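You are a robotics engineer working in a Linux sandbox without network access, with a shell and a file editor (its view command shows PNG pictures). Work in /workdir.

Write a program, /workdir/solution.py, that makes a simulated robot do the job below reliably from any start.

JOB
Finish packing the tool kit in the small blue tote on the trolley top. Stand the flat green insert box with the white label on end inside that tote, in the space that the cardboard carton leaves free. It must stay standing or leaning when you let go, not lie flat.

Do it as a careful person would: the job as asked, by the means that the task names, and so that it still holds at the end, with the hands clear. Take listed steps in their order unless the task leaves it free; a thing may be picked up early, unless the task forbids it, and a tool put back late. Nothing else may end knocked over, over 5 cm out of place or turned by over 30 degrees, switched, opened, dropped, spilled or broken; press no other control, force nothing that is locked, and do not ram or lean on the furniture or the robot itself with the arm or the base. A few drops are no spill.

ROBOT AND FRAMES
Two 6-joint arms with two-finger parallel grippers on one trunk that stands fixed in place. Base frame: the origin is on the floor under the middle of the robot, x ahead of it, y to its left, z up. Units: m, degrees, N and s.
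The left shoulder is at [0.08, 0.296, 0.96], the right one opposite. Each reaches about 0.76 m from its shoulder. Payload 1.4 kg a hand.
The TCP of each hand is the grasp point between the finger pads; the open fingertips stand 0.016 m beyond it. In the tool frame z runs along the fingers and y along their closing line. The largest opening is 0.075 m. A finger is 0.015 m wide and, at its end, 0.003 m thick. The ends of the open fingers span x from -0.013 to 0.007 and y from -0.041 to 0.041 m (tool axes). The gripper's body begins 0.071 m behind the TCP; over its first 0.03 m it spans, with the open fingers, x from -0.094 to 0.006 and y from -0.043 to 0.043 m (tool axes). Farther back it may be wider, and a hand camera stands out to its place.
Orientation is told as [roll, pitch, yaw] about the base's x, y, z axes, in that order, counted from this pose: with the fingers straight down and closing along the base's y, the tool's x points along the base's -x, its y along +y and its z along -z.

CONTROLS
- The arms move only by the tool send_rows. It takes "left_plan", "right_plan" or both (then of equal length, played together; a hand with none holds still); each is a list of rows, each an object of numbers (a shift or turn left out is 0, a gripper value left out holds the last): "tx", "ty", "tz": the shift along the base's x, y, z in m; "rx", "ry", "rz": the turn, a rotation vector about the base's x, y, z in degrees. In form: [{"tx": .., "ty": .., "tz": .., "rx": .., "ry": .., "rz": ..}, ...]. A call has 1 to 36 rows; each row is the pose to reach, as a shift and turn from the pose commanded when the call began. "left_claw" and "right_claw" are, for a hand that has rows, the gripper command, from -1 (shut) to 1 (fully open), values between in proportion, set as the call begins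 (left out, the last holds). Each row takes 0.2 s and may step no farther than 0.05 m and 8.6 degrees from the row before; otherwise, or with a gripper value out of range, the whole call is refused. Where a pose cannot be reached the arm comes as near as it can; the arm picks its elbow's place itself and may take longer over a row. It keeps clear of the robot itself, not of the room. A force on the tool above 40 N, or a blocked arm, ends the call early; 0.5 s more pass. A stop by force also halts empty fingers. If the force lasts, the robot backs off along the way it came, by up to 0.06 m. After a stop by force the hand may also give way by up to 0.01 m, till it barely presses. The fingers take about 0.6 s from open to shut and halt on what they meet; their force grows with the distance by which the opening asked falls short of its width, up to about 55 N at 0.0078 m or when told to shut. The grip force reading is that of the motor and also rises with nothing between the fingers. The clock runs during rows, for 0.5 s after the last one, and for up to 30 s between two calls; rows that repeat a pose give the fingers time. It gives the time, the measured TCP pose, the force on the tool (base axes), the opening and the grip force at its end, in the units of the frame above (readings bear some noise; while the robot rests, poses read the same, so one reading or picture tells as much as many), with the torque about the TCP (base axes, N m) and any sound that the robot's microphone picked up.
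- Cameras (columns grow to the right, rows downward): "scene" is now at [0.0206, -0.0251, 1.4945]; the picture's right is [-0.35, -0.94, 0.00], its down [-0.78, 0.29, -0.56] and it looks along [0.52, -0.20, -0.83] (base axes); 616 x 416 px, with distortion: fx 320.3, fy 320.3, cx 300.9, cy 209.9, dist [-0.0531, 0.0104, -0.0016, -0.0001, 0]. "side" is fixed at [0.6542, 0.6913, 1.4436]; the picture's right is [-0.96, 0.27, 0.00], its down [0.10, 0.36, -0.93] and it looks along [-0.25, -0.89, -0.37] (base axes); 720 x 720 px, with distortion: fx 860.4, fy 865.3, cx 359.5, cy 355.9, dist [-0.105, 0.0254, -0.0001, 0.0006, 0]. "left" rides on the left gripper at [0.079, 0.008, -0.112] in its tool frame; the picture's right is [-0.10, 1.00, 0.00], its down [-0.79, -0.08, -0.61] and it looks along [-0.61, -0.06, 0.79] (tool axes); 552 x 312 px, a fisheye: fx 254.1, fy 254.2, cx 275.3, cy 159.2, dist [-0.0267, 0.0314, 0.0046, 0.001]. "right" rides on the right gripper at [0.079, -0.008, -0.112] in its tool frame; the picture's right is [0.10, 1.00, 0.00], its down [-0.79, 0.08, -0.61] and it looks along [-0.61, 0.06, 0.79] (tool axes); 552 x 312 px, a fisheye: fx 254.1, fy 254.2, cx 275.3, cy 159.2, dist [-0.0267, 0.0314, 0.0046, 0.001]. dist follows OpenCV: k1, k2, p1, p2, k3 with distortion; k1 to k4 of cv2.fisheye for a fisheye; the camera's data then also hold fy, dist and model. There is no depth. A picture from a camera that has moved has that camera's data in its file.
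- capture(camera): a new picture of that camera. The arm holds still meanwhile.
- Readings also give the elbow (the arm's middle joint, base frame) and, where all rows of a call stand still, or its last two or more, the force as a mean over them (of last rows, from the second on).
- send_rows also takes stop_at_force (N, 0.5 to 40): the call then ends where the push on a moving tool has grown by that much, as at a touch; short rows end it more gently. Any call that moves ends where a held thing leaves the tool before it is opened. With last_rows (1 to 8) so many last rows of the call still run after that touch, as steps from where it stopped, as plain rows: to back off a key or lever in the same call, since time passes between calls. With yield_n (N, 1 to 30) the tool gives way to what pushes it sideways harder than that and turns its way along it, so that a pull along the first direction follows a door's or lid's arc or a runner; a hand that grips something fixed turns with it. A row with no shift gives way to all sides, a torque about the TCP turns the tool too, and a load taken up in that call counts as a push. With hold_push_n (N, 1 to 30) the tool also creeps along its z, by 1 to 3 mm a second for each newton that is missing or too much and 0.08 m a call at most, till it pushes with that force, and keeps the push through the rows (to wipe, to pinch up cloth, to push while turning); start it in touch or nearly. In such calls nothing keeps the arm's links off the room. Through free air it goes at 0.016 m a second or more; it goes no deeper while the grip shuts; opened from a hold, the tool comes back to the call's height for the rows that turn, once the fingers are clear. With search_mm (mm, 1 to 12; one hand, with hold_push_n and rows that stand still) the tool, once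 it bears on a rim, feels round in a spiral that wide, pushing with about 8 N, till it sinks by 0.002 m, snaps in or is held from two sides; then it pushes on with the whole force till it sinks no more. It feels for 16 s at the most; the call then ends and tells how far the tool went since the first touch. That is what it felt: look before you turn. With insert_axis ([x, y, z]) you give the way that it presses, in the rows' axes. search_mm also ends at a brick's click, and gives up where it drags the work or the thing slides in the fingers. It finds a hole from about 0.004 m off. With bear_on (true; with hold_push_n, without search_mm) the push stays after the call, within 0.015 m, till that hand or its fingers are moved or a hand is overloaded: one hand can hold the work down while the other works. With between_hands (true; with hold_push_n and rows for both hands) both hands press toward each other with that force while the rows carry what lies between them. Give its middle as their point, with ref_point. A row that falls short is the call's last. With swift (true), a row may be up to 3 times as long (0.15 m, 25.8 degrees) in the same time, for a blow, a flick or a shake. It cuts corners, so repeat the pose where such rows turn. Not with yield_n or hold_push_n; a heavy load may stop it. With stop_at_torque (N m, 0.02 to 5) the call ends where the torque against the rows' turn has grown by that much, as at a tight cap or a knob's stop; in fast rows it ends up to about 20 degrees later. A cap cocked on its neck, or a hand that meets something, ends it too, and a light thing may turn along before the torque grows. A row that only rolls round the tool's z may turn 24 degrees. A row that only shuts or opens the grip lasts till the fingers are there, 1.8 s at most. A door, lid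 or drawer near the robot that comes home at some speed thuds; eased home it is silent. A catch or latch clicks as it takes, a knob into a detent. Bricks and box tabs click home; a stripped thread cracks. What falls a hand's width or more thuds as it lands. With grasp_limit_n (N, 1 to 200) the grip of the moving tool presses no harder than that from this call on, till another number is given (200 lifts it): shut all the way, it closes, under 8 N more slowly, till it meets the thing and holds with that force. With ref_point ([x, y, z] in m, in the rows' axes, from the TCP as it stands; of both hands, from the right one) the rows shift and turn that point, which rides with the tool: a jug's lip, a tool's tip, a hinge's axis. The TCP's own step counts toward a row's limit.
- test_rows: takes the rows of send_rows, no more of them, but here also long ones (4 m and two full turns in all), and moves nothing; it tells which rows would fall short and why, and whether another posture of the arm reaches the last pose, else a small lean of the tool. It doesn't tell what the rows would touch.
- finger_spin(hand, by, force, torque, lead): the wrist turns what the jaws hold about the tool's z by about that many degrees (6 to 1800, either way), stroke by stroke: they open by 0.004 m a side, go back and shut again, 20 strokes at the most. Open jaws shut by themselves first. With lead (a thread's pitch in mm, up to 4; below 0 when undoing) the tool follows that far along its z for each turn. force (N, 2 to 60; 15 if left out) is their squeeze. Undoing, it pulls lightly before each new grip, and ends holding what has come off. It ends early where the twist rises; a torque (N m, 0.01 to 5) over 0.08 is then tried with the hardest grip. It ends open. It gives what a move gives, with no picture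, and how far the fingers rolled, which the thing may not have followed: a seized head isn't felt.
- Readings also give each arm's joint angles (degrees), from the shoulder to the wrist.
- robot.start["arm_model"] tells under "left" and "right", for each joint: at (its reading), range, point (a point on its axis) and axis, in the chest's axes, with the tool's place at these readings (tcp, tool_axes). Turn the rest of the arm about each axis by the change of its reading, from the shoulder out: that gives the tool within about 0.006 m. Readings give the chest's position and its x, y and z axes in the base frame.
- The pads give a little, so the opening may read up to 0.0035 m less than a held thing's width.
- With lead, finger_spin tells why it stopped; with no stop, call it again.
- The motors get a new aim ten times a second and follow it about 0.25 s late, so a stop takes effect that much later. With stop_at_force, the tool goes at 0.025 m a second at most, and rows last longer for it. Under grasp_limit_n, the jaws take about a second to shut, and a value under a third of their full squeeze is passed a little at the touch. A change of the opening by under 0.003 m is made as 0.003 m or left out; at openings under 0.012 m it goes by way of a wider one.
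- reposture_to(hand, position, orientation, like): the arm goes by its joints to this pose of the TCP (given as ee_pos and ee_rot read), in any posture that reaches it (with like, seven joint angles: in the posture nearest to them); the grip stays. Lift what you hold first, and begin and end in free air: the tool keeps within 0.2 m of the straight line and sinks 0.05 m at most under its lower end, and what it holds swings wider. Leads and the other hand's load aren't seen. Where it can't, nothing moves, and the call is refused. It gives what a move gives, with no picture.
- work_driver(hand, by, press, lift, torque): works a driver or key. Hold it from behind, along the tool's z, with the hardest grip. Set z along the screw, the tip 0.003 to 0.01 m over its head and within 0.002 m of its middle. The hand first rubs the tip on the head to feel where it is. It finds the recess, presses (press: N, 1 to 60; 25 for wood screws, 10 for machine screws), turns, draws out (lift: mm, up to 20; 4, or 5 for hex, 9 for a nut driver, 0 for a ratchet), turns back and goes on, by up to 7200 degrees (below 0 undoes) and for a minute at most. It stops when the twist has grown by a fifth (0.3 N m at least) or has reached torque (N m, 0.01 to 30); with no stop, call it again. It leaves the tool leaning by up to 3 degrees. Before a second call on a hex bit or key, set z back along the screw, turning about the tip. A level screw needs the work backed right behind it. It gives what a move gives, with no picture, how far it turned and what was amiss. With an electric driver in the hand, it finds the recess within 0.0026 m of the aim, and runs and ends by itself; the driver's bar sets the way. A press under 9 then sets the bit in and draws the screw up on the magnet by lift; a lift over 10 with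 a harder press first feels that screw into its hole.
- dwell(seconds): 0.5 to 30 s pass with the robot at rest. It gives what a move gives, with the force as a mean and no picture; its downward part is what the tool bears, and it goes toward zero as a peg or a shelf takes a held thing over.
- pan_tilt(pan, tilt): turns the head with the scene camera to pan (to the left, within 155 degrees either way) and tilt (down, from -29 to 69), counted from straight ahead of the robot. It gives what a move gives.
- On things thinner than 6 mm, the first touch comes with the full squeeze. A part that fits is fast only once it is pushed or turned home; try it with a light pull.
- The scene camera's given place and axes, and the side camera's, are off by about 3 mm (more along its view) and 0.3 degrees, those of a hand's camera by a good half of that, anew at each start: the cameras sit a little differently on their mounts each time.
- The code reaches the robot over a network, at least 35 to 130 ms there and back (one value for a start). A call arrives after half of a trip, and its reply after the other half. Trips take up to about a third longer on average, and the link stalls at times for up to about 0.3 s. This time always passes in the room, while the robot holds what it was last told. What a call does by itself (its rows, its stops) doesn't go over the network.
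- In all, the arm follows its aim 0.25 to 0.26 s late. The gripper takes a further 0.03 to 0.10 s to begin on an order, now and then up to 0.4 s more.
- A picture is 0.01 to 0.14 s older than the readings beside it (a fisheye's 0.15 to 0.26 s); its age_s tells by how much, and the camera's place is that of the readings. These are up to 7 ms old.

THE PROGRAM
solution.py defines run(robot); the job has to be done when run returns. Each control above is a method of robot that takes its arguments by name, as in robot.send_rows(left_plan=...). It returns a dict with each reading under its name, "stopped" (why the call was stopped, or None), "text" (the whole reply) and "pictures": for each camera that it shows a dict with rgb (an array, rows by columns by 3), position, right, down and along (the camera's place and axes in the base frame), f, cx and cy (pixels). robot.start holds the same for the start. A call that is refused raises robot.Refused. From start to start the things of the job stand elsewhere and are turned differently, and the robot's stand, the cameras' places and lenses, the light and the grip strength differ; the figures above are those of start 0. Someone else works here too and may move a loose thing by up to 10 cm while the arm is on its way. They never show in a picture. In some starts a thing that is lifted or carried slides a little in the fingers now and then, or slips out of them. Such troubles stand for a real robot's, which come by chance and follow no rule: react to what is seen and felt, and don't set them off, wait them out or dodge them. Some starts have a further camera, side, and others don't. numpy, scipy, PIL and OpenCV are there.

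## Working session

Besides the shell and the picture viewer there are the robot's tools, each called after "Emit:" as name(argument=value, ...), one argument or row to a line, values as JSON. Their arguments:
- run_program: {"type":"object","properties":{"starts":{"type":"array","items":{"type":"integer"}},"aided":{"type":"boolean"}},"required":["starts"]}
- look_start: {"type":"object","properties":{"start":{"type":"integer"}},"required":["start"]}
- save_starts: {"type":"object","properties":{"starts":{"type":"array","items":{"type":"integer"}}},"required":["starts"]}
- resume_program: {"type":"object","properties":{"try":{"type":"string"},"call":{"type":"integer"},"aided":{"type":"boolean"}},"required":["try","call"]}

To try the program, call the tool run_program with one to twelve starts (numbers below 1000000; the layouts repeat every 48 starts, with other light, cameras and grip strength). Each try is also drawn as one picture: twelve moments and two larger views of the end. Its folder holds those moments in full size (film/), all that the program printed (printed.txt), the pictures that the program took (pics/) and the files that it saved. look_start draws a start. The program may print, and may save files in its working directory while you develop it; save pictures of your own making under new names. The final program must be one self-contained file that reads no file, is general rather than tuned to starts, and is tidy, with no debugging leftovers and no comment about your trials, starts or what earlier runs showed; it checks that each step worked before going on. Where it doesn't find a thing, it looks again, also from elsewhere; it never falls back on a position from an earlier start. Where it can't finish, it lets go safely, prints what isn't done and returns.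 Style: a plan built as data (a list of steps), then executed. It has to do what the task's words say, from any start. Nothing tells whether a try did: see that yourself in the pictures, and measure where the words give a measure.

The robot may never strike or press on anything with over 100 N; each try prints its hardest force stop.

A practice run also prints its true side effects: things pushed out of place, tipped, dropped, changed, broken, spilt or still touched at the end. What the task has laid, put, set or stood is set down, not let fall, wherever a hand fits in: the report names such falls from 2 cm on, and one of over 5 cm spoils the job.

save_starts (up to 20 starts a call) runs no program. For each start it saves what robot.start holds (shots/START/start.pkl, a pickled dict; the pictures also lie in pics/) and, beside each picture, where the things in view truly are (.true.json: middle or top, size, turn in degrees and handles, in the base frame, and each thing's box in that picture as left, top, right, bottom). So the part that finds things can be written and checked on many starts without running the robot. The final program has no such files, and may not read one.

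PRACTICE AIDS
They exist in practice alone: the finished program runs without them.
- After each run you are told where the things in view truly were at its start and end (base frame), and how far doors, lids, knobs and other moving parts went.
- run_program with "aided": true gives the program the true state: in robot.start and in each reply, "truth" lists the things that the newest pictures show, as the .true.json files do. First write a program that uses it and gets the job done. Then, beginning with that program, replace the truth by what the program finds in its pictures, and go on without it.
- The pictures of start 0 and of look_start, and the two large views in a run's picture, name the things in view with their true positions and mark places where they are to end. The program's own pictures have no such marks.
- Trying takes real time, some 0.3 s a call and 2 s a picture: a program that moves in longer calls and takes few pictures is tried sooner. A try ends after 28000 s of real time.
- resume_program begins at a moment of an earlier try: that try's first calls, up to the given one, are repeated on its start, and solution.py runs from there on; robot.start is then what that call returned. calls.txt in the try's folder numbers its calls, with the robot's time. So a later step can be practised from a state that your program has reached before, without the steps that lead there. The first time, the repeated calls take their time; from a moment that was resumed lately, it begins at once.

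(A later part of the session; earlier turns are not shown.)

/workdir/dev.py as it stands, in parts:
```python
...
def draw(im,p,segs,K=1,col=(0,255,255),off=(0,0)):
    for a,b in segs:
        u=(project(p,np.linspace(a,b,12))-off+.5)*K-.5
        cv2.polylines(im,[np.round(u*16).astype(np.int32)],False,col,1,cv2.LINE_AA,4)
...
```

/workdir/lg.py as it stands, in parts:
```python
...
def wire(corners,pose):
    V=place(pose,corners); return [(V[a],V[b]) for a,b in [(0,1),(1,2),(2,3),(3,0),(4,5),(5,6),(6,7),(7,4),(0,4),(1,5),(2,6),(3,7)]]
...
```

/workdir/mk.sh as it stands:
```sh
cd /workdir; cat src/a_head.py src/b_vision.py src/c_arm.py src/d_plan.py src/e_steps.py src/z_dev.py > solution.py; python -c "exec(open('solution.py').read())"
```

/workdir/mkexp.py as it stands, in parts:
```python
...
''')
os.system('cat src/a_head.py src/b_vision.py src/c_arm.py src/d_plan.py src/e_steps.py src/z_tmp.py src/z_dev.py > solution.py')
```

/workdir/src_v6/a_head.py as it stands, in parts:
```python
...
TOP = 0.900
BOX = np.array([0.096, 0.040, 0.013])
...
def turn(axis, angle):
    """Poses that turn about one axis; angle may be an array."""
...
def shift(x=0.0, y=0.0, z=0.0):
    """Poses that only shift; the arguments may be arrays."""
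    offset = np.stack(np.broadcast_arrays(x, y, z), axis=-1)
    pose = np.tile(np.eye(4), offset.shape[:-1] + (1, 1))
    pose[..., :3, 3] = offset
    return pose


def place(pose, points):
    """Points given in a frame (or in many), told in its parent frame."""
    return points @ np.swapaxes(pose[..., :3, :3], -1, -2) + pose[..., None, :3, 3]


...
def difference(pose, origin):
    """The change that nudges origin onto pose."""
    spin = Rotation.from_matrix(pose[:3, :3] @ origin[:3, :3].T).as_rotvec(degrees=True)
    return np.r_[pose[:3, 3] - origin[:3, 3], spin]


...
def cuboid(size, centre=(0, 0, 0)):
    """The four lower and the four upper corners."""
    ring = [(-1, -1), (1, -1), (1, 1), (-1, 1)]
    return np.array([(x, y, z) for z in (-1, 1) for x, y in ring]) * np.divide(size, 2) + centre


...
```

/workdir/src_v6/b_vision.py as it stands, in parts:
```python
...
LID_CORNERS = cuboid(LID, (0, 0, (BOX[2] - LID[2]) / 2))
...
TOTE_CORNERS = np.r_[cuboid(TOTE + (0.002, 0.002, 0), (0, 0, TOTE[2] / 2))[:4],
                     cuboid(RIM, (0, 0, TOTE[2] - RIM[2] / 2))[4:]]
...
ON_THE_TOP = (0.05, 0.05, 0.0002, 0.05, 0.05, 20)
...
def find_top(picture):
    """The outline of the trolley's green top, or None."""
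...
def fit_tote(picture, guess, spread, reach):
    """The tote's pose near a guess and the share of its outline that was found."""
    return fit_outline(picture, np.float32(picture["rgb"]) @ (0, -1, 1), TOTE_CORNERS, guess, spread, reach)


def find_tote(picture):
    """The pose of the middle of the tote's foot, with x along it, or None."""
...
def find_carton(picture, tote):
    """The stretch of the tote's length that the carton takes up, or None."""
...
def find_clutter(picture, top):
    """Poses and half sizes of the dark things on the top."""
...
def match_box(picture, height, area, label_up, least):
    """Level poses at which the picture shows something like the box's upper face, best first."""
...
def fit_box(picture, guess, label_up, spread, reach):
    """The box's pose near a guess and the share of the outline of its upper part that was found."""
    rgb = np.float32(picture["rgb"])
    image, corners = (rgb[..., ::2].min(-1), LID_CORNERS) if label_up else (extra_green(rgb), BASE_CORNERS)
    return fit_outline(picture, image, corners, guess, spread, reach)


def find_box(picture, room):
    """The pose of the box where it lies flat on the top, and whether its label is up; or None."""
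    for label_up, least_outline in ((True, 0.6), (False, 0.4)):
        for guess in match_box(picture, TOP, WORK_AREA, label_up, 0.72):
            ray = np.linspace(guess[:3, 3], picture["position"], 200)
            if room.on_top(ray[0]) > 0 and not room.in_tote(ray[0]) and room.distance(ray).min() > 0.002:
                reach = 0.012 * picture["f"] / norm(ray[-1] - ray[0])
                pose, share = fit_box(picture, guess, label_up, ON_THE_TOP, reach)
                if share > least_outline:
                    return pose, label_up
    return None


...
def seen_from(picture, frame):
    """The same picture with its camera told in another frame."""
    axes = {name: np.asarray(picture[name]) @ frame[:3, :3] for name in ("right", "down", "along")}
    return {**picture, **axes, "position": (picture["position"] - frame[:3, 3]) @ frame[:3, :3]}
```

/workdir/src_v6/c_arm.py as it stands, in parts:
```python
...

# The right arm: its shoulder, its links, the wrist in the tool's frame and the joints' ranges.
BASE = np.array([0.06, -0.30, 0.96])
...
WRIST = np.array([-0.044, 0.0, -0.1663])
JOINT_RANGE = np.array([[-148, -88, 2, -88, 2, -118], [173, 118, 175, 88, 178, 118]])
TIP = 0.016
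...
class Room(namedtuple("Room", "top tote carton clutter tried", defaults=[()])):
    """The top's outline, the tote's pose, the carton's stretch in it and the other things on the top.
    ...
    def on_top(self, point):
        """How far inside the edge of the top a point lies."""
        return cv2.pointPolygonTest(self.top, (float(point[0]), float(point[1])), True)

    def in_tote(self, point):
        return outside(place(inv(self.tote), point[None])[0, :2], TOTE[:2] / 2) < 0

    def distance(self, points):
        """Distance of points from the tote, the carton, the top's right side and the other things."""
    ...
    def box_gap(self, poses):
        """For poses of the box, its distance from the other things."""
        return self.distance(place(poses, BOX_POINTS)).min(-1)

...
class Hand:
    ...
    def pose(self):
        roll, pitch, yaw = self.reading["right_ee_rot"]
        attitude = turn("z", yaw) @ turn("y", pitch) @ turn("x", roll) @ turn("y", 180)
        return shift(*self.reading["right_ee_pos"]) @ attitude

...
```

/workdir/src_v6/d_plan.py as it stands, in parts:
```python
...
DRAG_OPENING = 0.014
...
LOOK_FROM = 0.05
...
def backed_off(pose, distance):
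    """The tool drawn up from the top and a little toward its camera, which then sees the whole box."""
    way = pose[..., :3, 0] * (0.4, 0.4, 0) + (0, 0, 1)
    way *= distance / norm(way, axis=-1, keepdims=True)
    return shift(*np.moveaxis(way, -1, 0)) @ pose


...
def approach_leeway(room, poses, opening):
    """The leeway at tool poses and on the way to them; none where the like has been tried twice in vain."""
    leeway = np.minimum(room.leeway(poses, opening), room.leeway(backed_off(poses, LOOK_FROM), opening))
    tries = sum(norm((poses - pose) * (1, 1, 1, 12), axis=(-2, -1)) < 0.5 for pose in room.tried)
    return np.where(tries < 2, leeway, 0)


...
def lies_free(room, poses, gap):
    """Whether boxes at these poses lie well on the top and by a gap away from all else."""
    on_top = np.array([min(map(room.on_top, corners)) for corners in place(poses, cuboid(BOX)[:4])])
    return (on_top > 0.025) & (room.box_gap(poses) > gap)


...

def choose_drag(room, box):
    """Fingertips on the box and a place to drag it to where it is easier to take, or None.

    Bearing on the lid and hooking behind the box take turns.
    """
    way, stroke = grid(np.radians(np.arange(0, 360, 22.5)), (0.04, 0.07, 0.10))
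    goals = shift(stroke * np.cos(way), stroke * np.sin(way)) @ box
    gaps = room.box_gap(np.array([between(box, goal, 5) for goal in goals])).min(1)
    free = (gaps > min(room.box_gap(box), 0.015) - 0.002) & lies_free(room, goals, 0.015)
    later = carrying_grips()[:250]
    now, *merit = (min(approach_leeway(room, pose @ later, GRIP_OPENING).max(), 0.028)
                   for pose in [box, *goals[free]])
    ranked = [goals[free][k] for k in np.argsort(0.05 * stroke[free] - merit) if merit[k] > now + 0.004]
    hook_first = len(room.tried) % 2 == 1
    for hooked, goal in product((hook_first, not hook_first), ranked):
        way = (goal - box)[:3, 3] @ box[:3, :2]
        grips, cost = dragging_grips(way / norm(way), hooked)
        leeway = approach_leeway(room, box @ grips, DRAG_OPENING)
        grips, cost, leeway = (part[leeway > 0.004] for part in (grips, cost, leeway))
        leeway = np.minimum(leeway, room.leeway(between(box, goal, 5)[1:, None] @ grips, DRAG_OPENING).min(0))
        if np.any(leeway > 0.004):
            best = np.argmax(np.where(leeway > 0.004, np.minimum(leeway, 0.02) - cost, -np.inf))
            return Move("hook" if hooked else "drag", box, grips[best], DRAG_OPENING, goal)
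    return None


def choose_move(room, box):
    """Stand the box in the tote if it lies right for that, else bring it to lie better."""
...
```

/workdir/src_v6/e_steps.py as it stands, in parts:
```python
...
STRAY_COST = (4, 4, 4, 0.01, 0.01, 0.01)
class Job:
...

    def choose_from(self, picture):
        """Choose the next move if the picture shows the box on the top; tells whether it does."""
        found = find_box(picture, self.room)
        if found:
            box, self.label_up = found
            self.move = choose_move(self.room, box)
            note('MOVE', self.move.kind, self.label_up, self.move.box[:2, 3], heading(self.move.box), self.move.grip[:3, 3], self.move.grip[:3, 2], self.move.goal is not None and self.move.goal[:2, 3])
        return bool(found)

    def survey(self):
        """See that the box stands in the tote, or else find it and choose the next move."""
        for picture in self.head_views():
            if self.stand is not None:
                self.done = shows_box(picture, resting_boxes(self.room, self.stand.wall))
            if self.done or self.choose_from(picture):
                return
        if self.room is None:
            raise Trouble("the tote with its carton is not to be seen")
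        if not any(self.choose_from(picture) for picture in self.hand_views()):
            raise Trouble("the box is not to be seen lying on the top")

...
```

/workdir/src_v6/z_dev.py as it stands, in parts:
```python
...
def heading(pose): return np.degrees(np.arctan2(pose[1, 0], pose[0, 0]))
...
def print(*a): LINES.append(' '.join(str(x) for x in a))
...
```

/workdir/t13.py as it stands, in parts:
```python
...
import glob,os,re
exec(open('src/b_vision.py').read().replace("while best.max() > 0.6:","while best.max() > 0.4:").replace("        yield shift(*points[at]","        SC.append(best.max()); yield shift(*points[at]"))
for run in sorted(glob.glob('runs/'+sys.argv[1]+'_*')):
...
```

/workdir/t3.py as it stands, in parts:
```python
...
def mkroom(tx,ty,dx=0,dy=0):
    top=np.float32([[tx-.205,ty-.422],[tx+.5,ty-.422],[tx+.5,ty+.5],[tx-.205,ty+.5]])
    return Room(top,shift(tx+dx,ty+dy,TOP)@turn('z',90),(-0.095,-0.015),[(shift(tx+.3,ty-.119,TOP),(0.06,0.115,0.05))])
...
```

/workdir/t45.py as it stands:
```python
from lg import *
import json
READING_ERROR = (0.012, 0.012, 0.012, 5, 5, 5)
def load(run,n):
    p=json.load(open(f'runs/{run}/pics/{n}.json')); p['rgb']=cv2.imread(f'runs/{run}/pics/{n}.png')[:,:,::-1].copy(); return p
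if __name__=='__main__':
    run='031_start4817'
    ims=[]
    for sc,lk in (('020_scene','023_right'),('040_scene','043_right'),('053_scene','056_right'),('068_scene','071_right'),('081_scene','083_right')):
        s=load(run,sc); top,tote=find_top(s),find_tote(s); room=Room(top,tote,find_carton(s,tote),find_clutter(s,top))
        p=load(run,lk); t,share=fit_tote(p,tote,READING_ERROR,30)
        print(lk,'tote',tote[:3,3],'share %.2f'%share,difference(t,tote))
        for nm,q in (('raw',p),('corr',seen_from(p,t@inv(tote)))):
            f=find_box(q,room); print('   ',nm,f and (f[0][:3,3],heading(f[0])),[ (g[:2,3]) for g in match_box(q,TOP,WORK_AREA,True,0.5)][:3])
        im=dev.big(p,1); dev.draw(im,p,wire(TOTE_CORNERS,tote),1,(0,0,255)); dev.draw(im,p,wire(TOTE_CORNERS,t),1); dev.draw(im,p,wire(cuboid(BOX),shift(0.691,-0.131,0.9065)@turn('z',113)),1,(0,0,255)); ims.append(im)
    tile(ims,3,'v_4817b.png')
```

```bash
cd /workdir; cat > t48.py <<'EOF'
from t45 import *
IN_SIGHT = (0.02, 0.02, 0.008, 4, 4, 10); STRAY_COST = (4, 4, 4, 0.01, 0.01, 0.01)
run='031_start4817'; picture=load(run,'059_right'); box=shift(0.6904,-0.1261,0.9065)@turn('z',112.5)
x, y, _ = box[:3, 3]
guesses = list(shift(z=np.linspace(-0.018, 0.018, 7)) @ box)
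for height in (TOP, TOP - 0.01, TOP + 0.01):
    for guess in match_box(picture, height, (x - 0.1, x + 0.1, y - 0.1, y + 0.1), True, 0.4):
        guesses.append(guess if guess[:3, 0] @ box[:3, 0] > 0 else guess @ turn("z", 180))
for g in guesses:
    f,s=fit_box(picture, g, True, IN_SIGHT, 10); print(np.round(difference(g,box)*(1e3,1e3,1e3,1,1,1)),'%.2f'%s,np.round(difference(f,box)*(1e3,1e3,1e3,1,1,1)))
fits=[fit_box(picture, g, True, IN_SIGHT, 10) for g in guesses]
seen,share=max(fits, key=lambda fit: fit[1] - norm(difference(fit[0], box) * STRAY_COST))
im=dev.big(picture,2); dev.draw(im,picture,wire(LID_CORNERS,box),2,(0,0,255)); dev.draw(im,picture,wire(LID_CORNERS,seen),2)
dev.draw(im,picture,wire(TOTE_CORNERS,shift(0.5487,-0.0261,0.9)@turn('z',90)),2,(255,0,255)); cv2.imwrite('v_t48.png',im)
EOF
python3 t48.py; cat t41.py; ls -la /tmp/seq.pkl
```

```text
[  0.   0. -18.   0.   0.   0.] 0.31 [  6. -12. -16.  -3.  -3.   4.]
[  0.   0. -12.   0.   0.   0.] 0.77 [ 26.  -3. -14.  -2.   6.  -4.]
[ 0.  0. -6.  0.  0.  0.] 0.73 [ 21.  -3. -12.  -3.   7.  -5.]
[0. 0. 0. 0. 0. 0.] 0.73 [15. -2. -9. -3.  7. -5.]
[0. 0. 6. 0. 0. 0.] 0.33 [-25.   4.  15.   5.  -3.   3.]
[ 0.  0. 12.  0.  0.  0.] 0.50 [ -6. -28.  14.   3.  11.  -6.]
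[ 0.  0. 18.  0.  0.  0.] 0.25 [-4. -9. 19.  3. -4. -3.]
[-10.  -4.   0.   0.   0.  -5.] 0.72 [11. -1. -8. -4.  8. -6.]
[ 12.  -6. -10.   0.   0.  -5.] 0.77 [ 28.  -3. -15.  -2.   6.  -4.]
[-32.  -4.  10.   0.   0.  -5.] 0.64 [-6.  0.  0. -5. 10. -9.]
from lg import *
import re,glob,os
S=[]
for run in sorted(glob.glob('runs/01[6-9]_*')+glob.glob('runs/02[0-247-9]_*')+glob.glob('runs/03*')):
    run=os.path.basename(run)
    try: L=Log(run); txt=open(f'runs/{run}/notes.txt').read().splitlines()
    except Exception: continue
    cur=None
    for l in txt:
        w=l.split()
        if len(w)>2 and w[1]=='MOVE':
            xy=np.array(re.findall(r'\[([^\]]*)\]',l)[0].split(),float); yaw=float(l.split(']')[1].split()[0])
            n=int(w[0]); t=L.true(n)
            cur=dict(run=run,kind=w[2],up=w[3]=='True',box=shift(*xy,TOP+BOX[2]/2)@turn('z',yaw),pics=[],n=[],true=t and t['centre'],moved=[]); S.append(cur)
        elif len(w)>2 and w[1] in('sight','miss') and cur is not None:
            n=int(w[0]); cur['pics'].append(L.pic(n)); cur['n'].append(n); t=L.true(n)
            nxt=t or next((L.true(k) for k in range(n,len(L.L)+1) if L.L[k-1][0]=='capture' and L.true(k)),None)
            cur['moved'].append(None if not(t and cur['true']) else norm(np.subtract(t['centre'],cur['true'])))
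S=[s for s in S if s['pics']]
pickle.dump(S,open('/tmp/seq.pkl','wb')); print(len(S),sum(len(s['pics']) for s in S),sum(s['moved'][0] is None for s in S))
-rw-r--r-- 1 agent agent 501749181 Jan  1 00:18 /tmp/seq.pkl
```

View /workdir/v_t48.png

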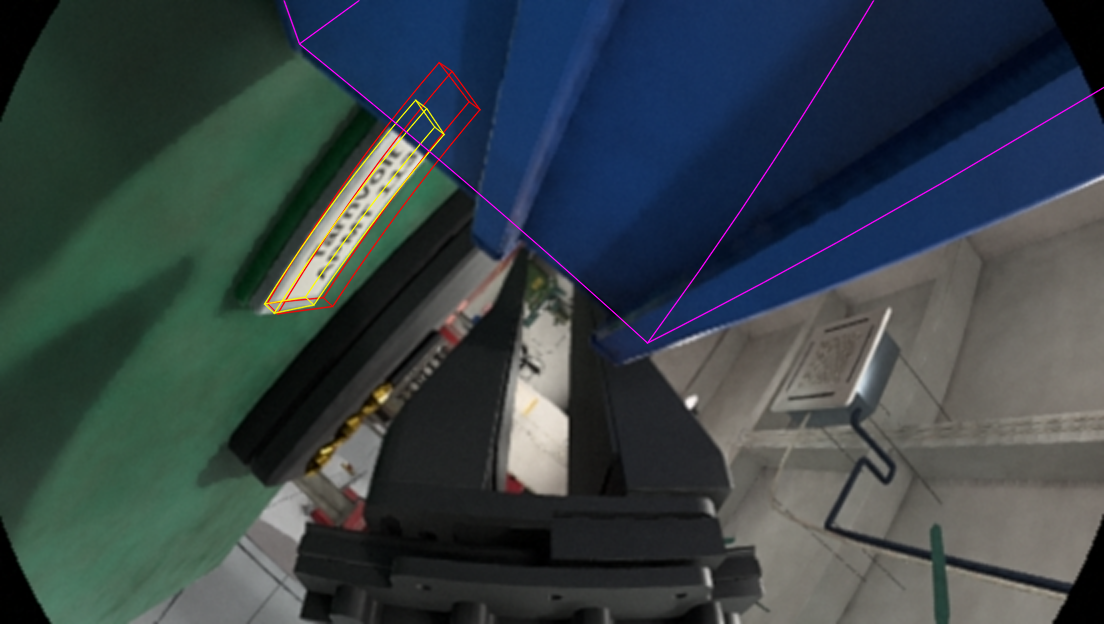

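```bash
cd /workdir; grep -c lookout runs/*/notes.txt | grep -v ":0"; cat t3.py | head -20; cat > t49.py <<'EOF'
from t3 import *
from collections import Counter
from multiprocessing import Pool
def one(seed):
    rng=np.random.default_rng(seed)
    tx,ty=rng.choice([.5,.55,.6]),rng.choice([-.031,-.081]); room=mkroom(tx,ty)._replace(tried=[])
    while True:
        box=shift(rng.uniform(.6,.77),ty+rng.uniform(-.36,-.03),TOP+BOX[2]/2)@turn('z',rng.uniform(0,180))
        if min(room.on_top(c) for c in place(box,cuboid(BOX))[:4])>0.0 and room.box_gap(box)>0.01 and not room.in_tote(box[:3,3]): break
    b0=box; out=[]
    for k in range(7):
        try: m=choose_move(room,box)
        except Trouble as e: out.append('FAIL'); break
        out.append(m.kind)
        if m.kind in('stand','carry'): break
        room.tried.append(m.box@m.grip); box=m.goal
    return tx,ty,b0[:2,3].round(3).tolist(),round(heading(b0)),out
if __name__=='__main__':
    cv2.setNumThreads(1)
    with Pool(2) as P: R=P.map(one,range(int(sys.argv[1])),2)
    pickle.dump(R,open(f'/tmp/plan_{sys.argv[2]}.pkl','wb'))
    print(Counter(' '.join(r[-1]) for r in R))
    for r in R:
        if r[-1][-1] not in('stand','carry'): print(r)
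EOF
time OMP_NUM_THREADS=1 python3 t49.py 120 before
```

```text
runs/016_start50/notes.txt:1
runs/020_start97/notes.txt:4
from lg import *
def mkroom(tx,ty,dx=0,dy=0):
    top=np.float32([[tx-.205,ty-.422],[tx+.5,ty-.422],[tx+.5,ty+.5],[tx-.205,ty+.5]])
    return Room(top,shift(tx+dx,ty+dy,TOP)@turn('z',90),(-0.095,-0.015),[(shift(tx+.3,ty-.119,TOP),(0.06,0.115,0.05))])
def desc(m):
    g=m.grip; return f'{m.kind} tilt {tiltof(g):.0f} at {g[:3,3].round(3)}'+('' if m.goal is None else f' -> {m.goal[:2,3]} {heading(m.goal):.0f}')
if __name__=='__main__':
  for n in range(20):
    T=dev.truth(n); room=mkroom(*T['small parts tote']['centre'][:2]); b=T['carbide insert box']
    box=shift(*b['centre'][:2],TOP+BOX[2]/2)@turn('z',b['yaw']); out=[]
    for k in range(4):
        t0=time.time(); m=choose_move(room,box); out.append(desc(m)+' %.1fs |'%(time.time()-t0))
        if m.kind=='stand': break
        box=m.goal
    p=dev.load(n)['pictures']['scene']; cl=find_clutter(p,find_top(p))
    print(n,room.tote[:2,3],b['centre'][:2],b['yaw'],*out); print('       ',[(c[:2,3].round(2),h[:2].round(2)) for c,h in cl])
Counter({'drag carry': 61, 'carry': 37, 'drag hook carry': 15, 'FAIL': 3, 'drag stand': 1, 'drag drag drag carry': 1, 'drag hook drag carry': 1, 'drag FAIL': 1})
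(np.float64(0.55), np.float64(-0.031), [0.668, -0.096], 73, ['FAIL'])
(np.float64(0.55), np.float64(-0.081), [0.718, -0.13], 11, ['FAIL'])
(np.float64(0.55), np.float64(-0.031), [0.74, -0.113], 72, ['drag', 'FAIL'])
(np.float64(0.6), np.float64(-0.031), [0.755, -0.121], 53, ['FAIL'])
real	1m12.782s
user	2m19.013s
sys	0m2.820s
```

```bash
cd /workdir; python3 - <<'EOF'
p='src/d_plan.py'
s=open(p).read()
s=s.replace('''    free = (gaps > min(room.box_gap(box), 0.015) - 0.002) & lies_free(room, goals, 0.015)
''','''    gap = room.box_gap(box) - 0.002
    free = (gaps > min(gap, 0.013)) & lies_free(room, goals, np.clip(gap, 0.015, 0.04))
''')
s=s.replace('''        grips, cost, leeway = (part[leeway > 0.004] for part in (grips, cost, leeway))
''','''        grips, cost, leeway = (part[leeway > 0.004] for part in (grips, cost, leeway))
        cost = cost + 0.03 * hidden_share(room, backed_off(box @ grips, LOOK_FROM), box)
''')
s=s.replace('''def choose_drag(room, box):
''','''def hidden_share(room, poses, box):
    """For tool poses, the share of the lid's corners that the hand's camera cannot see."""
    corners = place(box, LID_CORNERS[4:])
    rays = np.linspace(place(poses, CAMERA[None]), corners, 30)
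    _, down, ahead = np.moveaxis(place(inv(poses), corners) - CAMERA, -1, 0)[[1, 0, 2]]
    beyond_picture = np.degrees(np.arctan2(down, ahead)) > -6
    return np.mean((room.distance(rays).min(0) < 0.001) | beyond_picture, axis=-1)


def choose_drag(room, box):
''')
open(p,'w').write(s)
EOF
python3 - <<'EOF'
import numpy as np
# camera looks along (-0.61,0.06,0.79) in tool; picture 'down' is (-0.79,0.08,-0.61); top edge = 159.2/254.2 rad above the axis
print(np.degrees(np.arctan2(-0.61,0.79)), np.degrees(159.2/254.2), np.degrees(np.arctan2(-0.61,0.79))+np.degrees(159.2/254.2))
EOF
```

```text
-37.673593339830454 35.88311604438515 -1.7904772954453065
```

```bash
cd /workdir; python3 - <<'EOF'
p='src/d_plan.py'
s=open(p).read()
old=s[s.index('def hidden_share'):s.index('def choose_drag')]
new='''def hidden_share(room, poses, box):
    """For tool poses, the share of the lid's corners that the hand's camera cannot see."""
    corners = place(box, LID_CORNERS[4:])
    rays = np.linspace(place(poses, CAMERA[None]), corners, 30)
    off_picture = place(inv(poses), corners)[..., 0] > CAMERA[0] - 0.015
    return np.mean(off_picture | (room.distance(rays).min(0) < 0.001), axis=-1)


'''
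s=s.replace(old,new)
open(p,'w').write(s)
p='src/c_arm.py'
s=open(p).read()
s=s.replace("JOINT_RANGE = ","CAMERA = np.array([0.079, -0.008, -0.112])\nJOINT_RANGE = ",1)
s=s.replace("# The right arm: its shoulder, its links, the wrist in the tool's frame and the joints' ranges.","# The right arm: its shoulder, its links, the wrist and the camera in the tool's frame, the joints' ranges.")
open(p,'w').write(s)

p='src/b_vision.py'
s=open(p).read()
s=s.replace('''def find_box(picture, room):
    """The pose of the box where it lies flat on the top, and whether its label is up; or None."""
''','''def find_box(picture, room, spread):
    """The pose of the box where it lies flat on the top, and whether its label is up; or None.

    spread tells how far from flat it may seem to this camera.
    """
''')
s=s.replace('''                pose, share = fit_box(picture, guess, label_up, ON_THE_TOP, reach)
                if share > least_outline:
                    return pose, label_up
''','''                if fit_box(picture, guess, label_up, spread, reach)[1] > least_outline:
                    return fit_box(picture, guess, label_up, ON_THE_TOP, reach)[0], label_up
''')
open(p,'w').write(s)
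p='src/e_steps.py'
s=open(p).read()
s=s.replace("def choose_from(self, picture):","def choose_from(self, picture, spread):")
s=s.replace("find_box(picture, self.room)","find_box(picture, self.room, spread)")
s=s.replace("if self.done or self.choose_from(picture):","if self.done or self.choose_from(picture, ON_THE_TOP):")
s=s.replace("any(self.choose_from(picture) for picture","any(self.choose_from(picture, IN_SIGHT) for picture")
open(p,'w').write(s)
EOF
cat > t47.py <<'EOF'
from t45 import *
IN_SIGHT = (0.02, 0.02, 0.008, 4, 4, 10)
run='031_start4817'
for sc,lk in (('020_scene','023_right'),('040_scene','043_right'),('040_scene','045_right'),('053_scene','056_right'),('068_scene','071_right'),('068_scene','073_right'),('081_scene','083_right'),('081_scene','086_right')):
    s=load(run,sc); top,tote=find_top(s),find_tote(s)
    p=load(run,lk); t,share=fit_tote(p,tote,READING_ERROR,30); q=seen_from(p,t@inv(tote))
    for nt in (0,1):
        room=Room(top,tote,find_carton(s,tote),find_clutter(s,top),[np.eye(4)]*nt)
        f=find_box(q,room,IN_SIGHT)
        if not f: print(lk,None); break
        t0=time.time(); m=choose_move(room,f[0]); pose=m.box@m.grip
        print(lk,m.kind,m.box[:2,3],m.goal[:2,3],'z',pose[:3,2],'hidden',hidden_share(room,backed_off(pose,LOOK_FROM),m.box),'leeway %.3f'%approach_leeway(room,pose[None],DRAG_OPENING)[0],'%.1fs'%(time.time()-t0))
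EOF
python3 t47.py;  OMP_NUM_THREADS=1 python3 t49.py 120 after
```

```text
023_right drag [ 0.7024 -0.1466] [ 0.6642 -0.239 ] z [ 0.6697  0.5797 -0.4641] hidden 0.0 leeway 0.020 0.8s
023_right drag [ 0.7024 -0.1466] [ 0.6642 -0.239 ] z [ 0.6697  0.5797 -0.4641] hidden 0.0 leeway 0.020 1.0s
043_right drag [ 0.6896 -0.1263] [ 0.6896 -0.2263] z [ 0.4715  0.783  -0.4056] hidden 0.0 leeway 0.013 0.8s
043_right drag [ 0.6896 -0.1263] [ 0.6896 -0.2263] z [ 0.4715  0.783  -0.4056] hidden 0.0 leeway 0.013 0.9s
045_right None
056_right drag [ 0.6904 -0.1261] [ 0.6522 -0.2185] z [ 0.4816  0.7769 -0.4056] hidden 0.0 leeway 0.018 0.8s
056_right drag [ 0.6904 -0.1261] [ 0.6522 -0.2185] z [ 0.4816  0.7769 -0.4056] hidden 0.0 leeway 0.018 1.0s
071_right drag [ 0.6893 -0.1265] [ 0.6893 -0.2265] z [ 0.475   0.7809 -0.4056] hidden 0.0 leeway 0.013 0.8s
071_right drag [ 0.6893 -0.1265] [ 0.6893 -0.2265] z [ 0.475   0.7809 -0.4056] hidden 0.0 leeway 0.013 0.9s
073_right None
083_right drag [ 0.6904 -0.1259] [ 0.6904 -0.2259] z [ 0.4711  0.7833 -0.4056] hidden 0.0 leeway 0.013 0.8s
083_right drag [ 0.6904 -0.1259] [ 0.6904 -0.2259] z [ 0.4711  0.7833 -0.4056] hidden 0.0 leeway 0.013 0.9s
086_right None
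Counter({'drag carry': 60, 'carry': 37, 'drag hook carry': 14, 'FAIL': 3, 'drag drag carry': 2, 'drag stand': 1, 'drag drag drag carry': 1, 'drag hook drag carry': 1, 'drag FAIL': 1})
(np.float64(0.55), np.float64(-0.031), [0.668, -0.096], 73, ['FAIL'])
(np.float64(0.55), np.float64(-0.081), [0.718, -0.13], 11, ['FAIL'])
(np.float64(0.55), np.float64(-0.031), [0.74, -0.113], 72, ['drag', 'FAIL'])
(np.float64(0.6), np.float64(-0.031), [0.755, -0.121], 53, ['FAIL'])
```

```bash
cd /workdir; sh mk.sh; python3 -c "print([(s,s%48) for s in (4817,401,449,497,545,593,87,135,183,231,407,455)])"
```

```text
[(4817, 17), (401, 17), (449, 17), (497, 17), (545, 17), (593, 17), (87, 39), (135, 39), (183, 39), (231, 39), (407, 23), (455, 23)]
```

Emit:
run_program(
  starts=[4817,401,449,497,545,593,87,135,183,231,407,455],
  aided=true,
)

```text
start 4817: the program ran to its end; ended at 133 s after 101 calls; force stops 0; side effects: none; picture: runs/032_start4817/film.png
truly, at the start (base frame, m): carbide insert box middle [0.668, -0.201, 0.906], turned 115.0 degrees; small parts tote middle [0.55, -0.031, 0.95], turned -90.0 degrees; circlips carton middle [0.55, -0.086, 0.925], turned -90.0 degrees; hand tap middle [0.429, -0.148, 0.526], turned 60.0 degrees; ring gauge middle [0.45, 0.335, 0.528], turned -90.0 degrees; flange nut middle [0.43, 0.135, 0.528], turned -90.0 degrees; steel bush middle [0.5, -0.255, 0.54], turned -90.0 degrees; hand tap middle [0.498, 0.203, 0.524], turned 40.0 degrees
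truly, at the end (base frame, m): carbide insert box middle [0.595, 0.017, 0.953], turned 1.0 degrees; small parts tote middle [0.55, -0.031, 0.95], turned -90.0 degrees; ring gauge middle [0.45, 0.335, 0.528], turned -90.0 degrees; flange nut middle [0.43, 0.135, 0.528], turned -90.0 degrees; hand tap middle [0.498, 0.203, 0.524], turned 40.0 degrees; circlips carton middle [0.55, -0.086, 0.925], turned -90.0 degrees
drag drag carry stand The job is done

start 401: the program ran to its end; ended at 123 s after 86 calls; force stops 0; side effects: none; picture: runs/032_start401/film.png
truly, at the start (base frame, m): carbide insert box middle [0.668, -0.201, 0.906], turned 115.0 degrees; small parts tote middle [0.55, -0.031, 0.95], turned -90.0 degrees; circlips carton middle [0.55, -0.086, 0.925], turned -90.0 degrees; hand tap middle [0.429, -0.148, 0.526], turned 60.0 degrees; ring gauge middle [0.45, 0.335, 0.528], turned -90.0 degrees; flange nut middle [0.43, 0.135, 0.528], turned -90.0 degrees; steel bush middle [0.5, -0.255, 0.54], turned -90.0 degrees; hand tap middle [0.498, 0.203, 0.524], turned 40.0 degrees
truly, at the end (base frame, m): carbide insert box middle [0.596, 0.016, 0.953], turned 1.0 degrees; small parts tote middle [0.55, -0.031, 0.95], turned -90.0 degrees; ring gauge middle [0.45, 0.335, 0.528], turned -90.0 degrees; flange nut middle [0.43, 0.135, 0.528], turned -90.0 degrees; hand tap middle [0.498, 0.203, 0.524], turned 40.0 degrees; circlips carton middle [0.55, -0.086, 0.925], turned -90.0 degrees
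drag hook carry stand The job is done

start 449: the program ran to its end; ended at 179 s after 115 calls; force stops 0; side effects: none; picture: runs/032_start449/film.png
truly, at the start (base frame, m): carbide insert box middle [0.668, -0.201, 0.906], turned 115.0 degrees; small parts tote middle [0.55, -0.031, 0.95], turned -90.0 degrees; circlips carton middle [0.55, -0.086, 0.925], turned -90.0 degrees; hand tap middle [0.429, -0.148, 0.526], turned 60.0 degrees; ring gauge middle [0.45, 0.335, 0.528], turned -90.0 degrees; flange nut middle [0.43, 0.135, 0.528], turned -90.0 degrees; steel bush middle [0.5, -0.255, 0.54], turned -90.0 degrees; hand tap middle [0.498, 0.203, 0.524], turned 40.0 degrees
truly, at the end (base frame, m): carbide insert box middle [0.595, 0.02, 0.953], turned 1.0 degrees; small parts tote middle [0.55, -0.031, 0.95], turned -90.0 degrees; ring gauge middle [0.45, 0.335, 0.528], turned -90.0 degrees; flange nut middle [0.43, 0.135, 0.528], turned -90.0 degrees; hand tap middle [0.498, 0.203, 0.524], turned 40.0 degrees; circlips carton middle [0.55, -0.086, 0.925], turned -90.0 degrees
drag !close_in_on_it:_ hook drag hook carry stand The job is done

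start 497: the program ran to its end; ended at 102 s after 71 calls; force stops 0; side effects: none; picture: runs/032_start497/film.png
truly, at the start (base frame, m): carbide insert box middle [0.668, -0.201, 0.906], turned 115.0 degrees; small parts tote middle [0.55, -0.031, 0.95], turned -90.0 degrees; circlips carton middle [0.55, -0.086, 0.925], turned -90.0 degrees; hand tap middle [0.429, -0.148, 0.526], turned 60.0 degrees; ring gauge middle [0.45, 0.335, 0.528], turned -90.0 degrees; flange nut middle [0.43, 0.135, 0.528], turned -90.0 degrees; steel bush middle [0.5, -0.255, 0.54], turned -90.0 degrees; hand tap middle [0.498, 0.203, 0.524], turned 40.0 degrees
truly, at the end (base frame, m): carbide insert box middle [0.595, 0.014, 0.953], turned 2.0 degrees; small parts tote middle [0.55, -0.031, 0.95], turned -90.0 degrees; ring gauge middle [0.45, 0.335, 0.528], turned -90.0 degrees; flange nut middle [0.43, 0.135, 0.528], turned -90.0 degrees; hand tap middle [0.498, 0.203, 0.524], turned 40.0 degrees; circlips carton middle [0.55, -0.086, 0.925], turned -90.0 degrees
drag carry stand The job is done

start 545: the program ran to its end; ended at 127 s after 98 calls; force stops 0; side effects: none; picture: runs/032_start545/film.png
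truly, at the start (base frame, m): carbide insert box middle [0.668, -0.201, 0.906], turned 115.0 degrees; small parts tote middle [0.55, -0.031, 0.95], turned -90.0 degrees; circlips carton middle [0.55, -0.086, 0.925], turned -90.0 degrees; hand tap middle [0.429, -0.148, 0.526], turned 60.0 degrees; ring gauge middle [0.45, 0.335, 0.528], turned -90.0 degrees; flange nut middle [0.43, 0.135, 0.528], turned -90.0 degrees; steel bush middle [0.5, -0.255, 0.54], turned -90.0 degrees; hand tap middle [0.498, 0.203, 0.524], turned 40.0 degrees
truly, at the end (base frame, m): carbide insert box middle [0.594, 0.011, 0.952], turned 0.0 degrees; small parts tote middle [0.55, -0.031, 0.95], turned -90.0 degrees; ring gauge middle [0.45, 0.335, 0.528], turned -90.0 degrees; flange nut middle [0.43, 0.135, 0.528], turned -90.0 degrees; hand tap middle [0.498, 0.203, 0.524], turned 40.0 degrees; circlips carton middle [0.55, -0.086, 0.925], turned -90.0 degrees
drag !bear_on_the_lid: hook carry stand The job is done

start 593: the program ran to its end; ended at 180 s after 129 calls; force stops 0; side effects: none; picture: runs/032_start593/film.png
truly, at the start (base frame, m): carbide insert box middle [0.668, -0.201, 0.906], turned 115.0 degrees; small parts tote middle [0.55, -0.031, 0.95], turned -90.0 degrees; circlips carton middle [0.55, -0.086, 0.925], turned -90.0 degrees; hand tap middle [0.429, -0.148, 0.526], turned 60.0 degrees; ring gauge middle [0.45, 0.335, 0.528], turned -90.0 degrees; flange nut middle [0.43, 0.135, 0.528], turned -90.0 degrees; steel bush middle [0.5, -0.255, 0.54], turned -90.0 degrees; hand tap middle [0.498, 0.203, 0.524], turned 40.0 degrees
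truly, at the end (base frame, m): carbide insert box middle [0.597, 0.013, 0.953], turned 1.0 degrees; small parts tote middle [0.55, -0.031, 0.95], turned -90.0 degrees; ring gauge middle [0.45, 0.335, 0.528], turned -90.0 degrees; flange nut middle [0.43, 0.135, 0.528], turned -90.0 degrees; hand tap middle [0.498, 0.203, 0.524], turned 40.0 degrees; circlips carton middle [0.55, -0.086, 0.925], turned -90.0 degrees
drag drag carry stand !close_in_on_it:_ carry stand The job is done

start 87: the program ran to its end; ended at 96 s after 63 calls; force stops 0; side effects: none; picture: runs/032_start87/film.png
truly, at the start (base frame, m): carbide insert box middle [0.665, -0.186, 0.906], turned -15.0 degrees; small parts tote middle [0.55, -0.031, 0.95], turned -90.0 degrees; circlips carton middle [0.55, -0.086, 0.925], turned -90.0 degrees; ring gauge middle [0.45, 0.335, 0.528], turned -90.0 degrees; hand tap middle [0.429, -0.148, 0.526], turned 60.0 degrees; steel bush middle [0.5, -0.255, 0.54], turned -90.0 degrees; flange nut middle [0.43, 0.135, 0.528], turned -90.0 degrees; hand tap middle [0.498, 0.203, 0.524], turned 40.0 degrees
truly, at the end (base frame, m): carbide insert box middle [0.597, 0.012, 0.953], turned -180.0 degrees; small parts tote middle [0.55, -0.031, 0.95], turned -90.0 degrees; ring gauge middle [0.45, 0.335, 0.528], turned -90.0 degrees; flange nut middle [0.43, 0.135, 0.528], turned -90.0 degrees; hand tap middle [0.498, 0.203, 0.524], turned 40.0 degrees; circlips carton middle [0.55, -0.086, 0.925], turned -90.0 degrees
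drag !close_in_on_it:_ carry stand The job is done

start 135: the program ran to its end; ended at 128 s after 81 calls; force stops 0; side effects: none; picture: runs/032_start135/film.png
truly, at the start (base frame, m): carbide insert box middle [0.665, -0.186, 0.906], turned -15.0 degrees; small parts tote middle [0.55, -0.031, 0.95], turned -90.0 degrees; circlips carton middle [0.55, -0.086, 0.925], turned -90.0 degrees; ring gauge middle [0.45, 0.335, 0.528], turned -90.0 degrees; hand tap middle [0.429, -0.148, 0.526], turned 60.0 degrees; steel bush middle [0.5, -0.255, 0.54], turned -90.0 degrees; flange nut middle [0.43, 0.135, 0.528], turned -90.0 degrees; hand tap middle [0.498, 0.203, 0.524], turned 40.0 degrees
truly, at the end (base frame, m): carbide insert box middle [0.595, 0.01, 0.953], turned -180.0 degrees; small parts tote middle [0.55, -0.031, 0.95], turned -90.0 degrees; ring gauge middle [0.45, 0.335, 0.528], turned -90.0 degrees; flange nut middle [0.43, 0.135, 0.528], turned -90.0 degrees; hand tap middle [0.498, 0.203, 0.524], turned 40.0 degrees; circlips carton middle [0.55, -0.086, 0.925], turned -90.0 degrees
drag !close_in_on_it:_ hook carry stand The job is done

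start 183: the program ran to its end; ended at 160 s after 118 calls; force stops 0; side effects: none; picture: runs/032_start183/film.png
truly, at the start (base frame, m): carbide insert box middle [0.665, -0.186, 0.906], turned -15.0 degrees; small parts tote middle [0.55, -0.031, 0.95], turned -90.0 degrees; circlips carton middle [0.55, -0.086, 0.925], turned -90.0 degrees; ring gauge middle [0.45, 0.335, 0.528], turned -90.0 degrees; hand tap middle [0.429, -0.148, 0.526], turned 60.0 degrees; steel bush middle [0.5, -0.255, 0.54], turned -90.0 degrees; flange nut middle [0.43, 0.135, 0.528], turned -90.0 degrees; hand tap middle [0.498, 0.203, 0.524], turned 40.0 degrees
truly, at the end (base frame, m): carbide insert box middle [0.597, 0.008, 0.953], turned 180.0 degrees; small parts tote middle [0.55, -0.031, 0.95], turned -90.0 degrees; ring gauge middle [0.45, 0.335, 0.528], turned -90.0 degrees; flange nut middle [0.43, 0.135, 0.528], turned -90.0 degrees; hand tap middle [0.498, 0.203, 0.524], turned 40.0 degrees; circlips carton middle [0.55, -0.086, 0.925], turned -90.0 degrees
drag drag !find_it_with_the drag carry stand The job is done

start 231: the program ran to its end; ended at 110 s after 76 calls; force stops 0; side effects: none; picture: runs/032_start231/film.png
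truly, at the start (base frame, m): carbide insert box middle [0.665, -0.186, 0.906], turned -15.0 degrees; small parts tote middle [0.55, -0.031, 0.95], turned -90.0 degrees; circlips carton middle [0.55, -0.086, 0.925], turned -90.0 degrees; ring gauge middle [0.45, 0.335, 0.528], turned -90.0 degrees; hand tap middle [0.429, -0.148, 0.526], turned 60.0 degrees; steel bush middle [0.5, -0.255, 0.54], turned -90.0 degrees; flange nut middle [0.43, 0.135, 0.528], turned -90.0 degrees; hand tap middle [0.498, 0.203, 0.524], turned 40.0 degrees
truly, at the end (base frame, m): carbide insert box middle [0.597, 0.013, 0.953], turned -177.0 degrees; small parts tote middle [0.55, -0.031, 0.95], turned -90.0 degrees; ring gauge middle [0.45, 0.335, 0.528], turned -90.0 degrees; flange nut middle [0.43, 0.135, 0.528], turned -90.0 degrees; hand tap middle [0.498, 0.203, 0.524], turned 40.0 degrees
drag carry stand The job is done

start 407: the program ran to its end; ended at 149 s after 110 calls; force stops 0; side effects: none; picture: runs/032_start407/film.png
truly, at the start (base frame, m): carbide insert box middle [0.693, -0.316, 0.906], turned 60.0 degrees; small parts tote middle [0.6, -0.031, 0.95], turned -90.0 degrees; circlips carton middle [0.6, -0.086, 0.925], turned -90.0 degrees; ring gauge middle [0.5, 0.335, 0.528], turned -90.0 degrees; steel bush middle [0.55, -0.255, 0.54], turned -90.0 degrees; hand tap middle [0.479, -0.148, 0.526], turned 60.0 degrees; flange nut middle [0.48, 0.135, 0.528], turned -90.0 degrees; hand tap middle [0.548, 0.203, 0.524], turned 40.0 degrees
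truly, at the end (base frame, m): carbide insert box middle [0.645, 0.005, 0.953], turned -179.0 degrees; small parts tote middle [0.6, -0.031, 0.95], turned -90.0 degrees; ring gauge middle [0.5, 0.335, 0.528], turned -90.0 degrees; flange nut middle [0.48, 0.135, 0.528], turned -90.0 degrees; hand tap middle [0.548, 0.203, 0.524], turned 40.0 degrees
drag hook carry stand The job is done

start 455: the program ran to its end; ended at 393 s after 284 calls; force stops 0; side effects: none; picture: runs/032_start455/film.png
truly, at the start (base frame, m): carbide insert box middle [0.693, -0.316, 0.906], turned 60.0 degrees; small parts tote middle [0.6, -0.031, 0.95], turned -90.0 degrees; circlips carton middle [0.6, -0.086, 0.925], turned -90.0 degrees; ring gauge middle [0.5, 0.335, 0.528], turned -90.0 degrees; steel bush middle [0.55, -0.255, 0.54], turned -90.0 degrees; hand tap middle [0.479, -0.148, 0.526], turned 60.0 degrees; flange nut middle [0.48, 0.135, 0.528], turned -90.0 degrees
truly, at the end (base frame, m): carbide insert box middle [0.643, 0.016, 0.952], turned -178.0 degrees; small parts tote middle [0.6, -0.031, 0.95], turned -90.0 degrees; ring gauge middle [0.5, 0.335, 0.528], turned -90.0 degrees; flange nut middle [0.48, 0.135, 0.528], turned -90.0 degrees
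drag hook drag hook drag hook drag hook drag hook carry stand !find_it_with_the carry stand The job is done
```

Emit:
resume_program(
  try="031_start4817",
  call=27,
  aided=true,
)

```text
start 4817: the program ran to its end; ended at 252 s after 142 calls; force stops 0; side effects: none; picture: runs/033_start4817/film.png
truly, at the start (base frame, m): carbide insert box middle [0.668, -0.201, 0.906], turned 115.0 degrees; small parts tote middle [0.55, -0.031, 0.95], turned -90.0 degrees; circlips carton middle [0.55, -0.086, 0.925], turned -90.0 degrees; hand tap middle [0.429, -0.148, 0.526], turned 60.0 degrees; ring gauge middle [0.45, 0.335, 0.528], turned -90.0 degrees; flange nut middle [0.43, 0.135, 0.528], turned -90.0 degrees; steel bush middle [0.5, -0.255, 0.54], turned -90.0 degrees; hand tap middle [0.498, 0.203, 0.524], turned 40.0 degrees
truly, at the end (base frame, m): carbide insert box middle [0.596, 0.012, 0.953], turned 2.0 degrees; small parts tote middle [0.55, -0.031, 0.95], turned -90.0 degrees; ring gauge middle [0.45, 0.335, 0.528], turned -90.0 degrees; flange nut middle [0.43, 0.135, 0.528], turned -90.0 degrees; hand tap middle [0.498, 0.203, 0.524], turned 40.0 degrees; circlips carton middle [0.55, -0.086, 0.925], turned -90.0 degrees
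drag !close_in_on_it:_ drag drag drag carry stand The job is done
```

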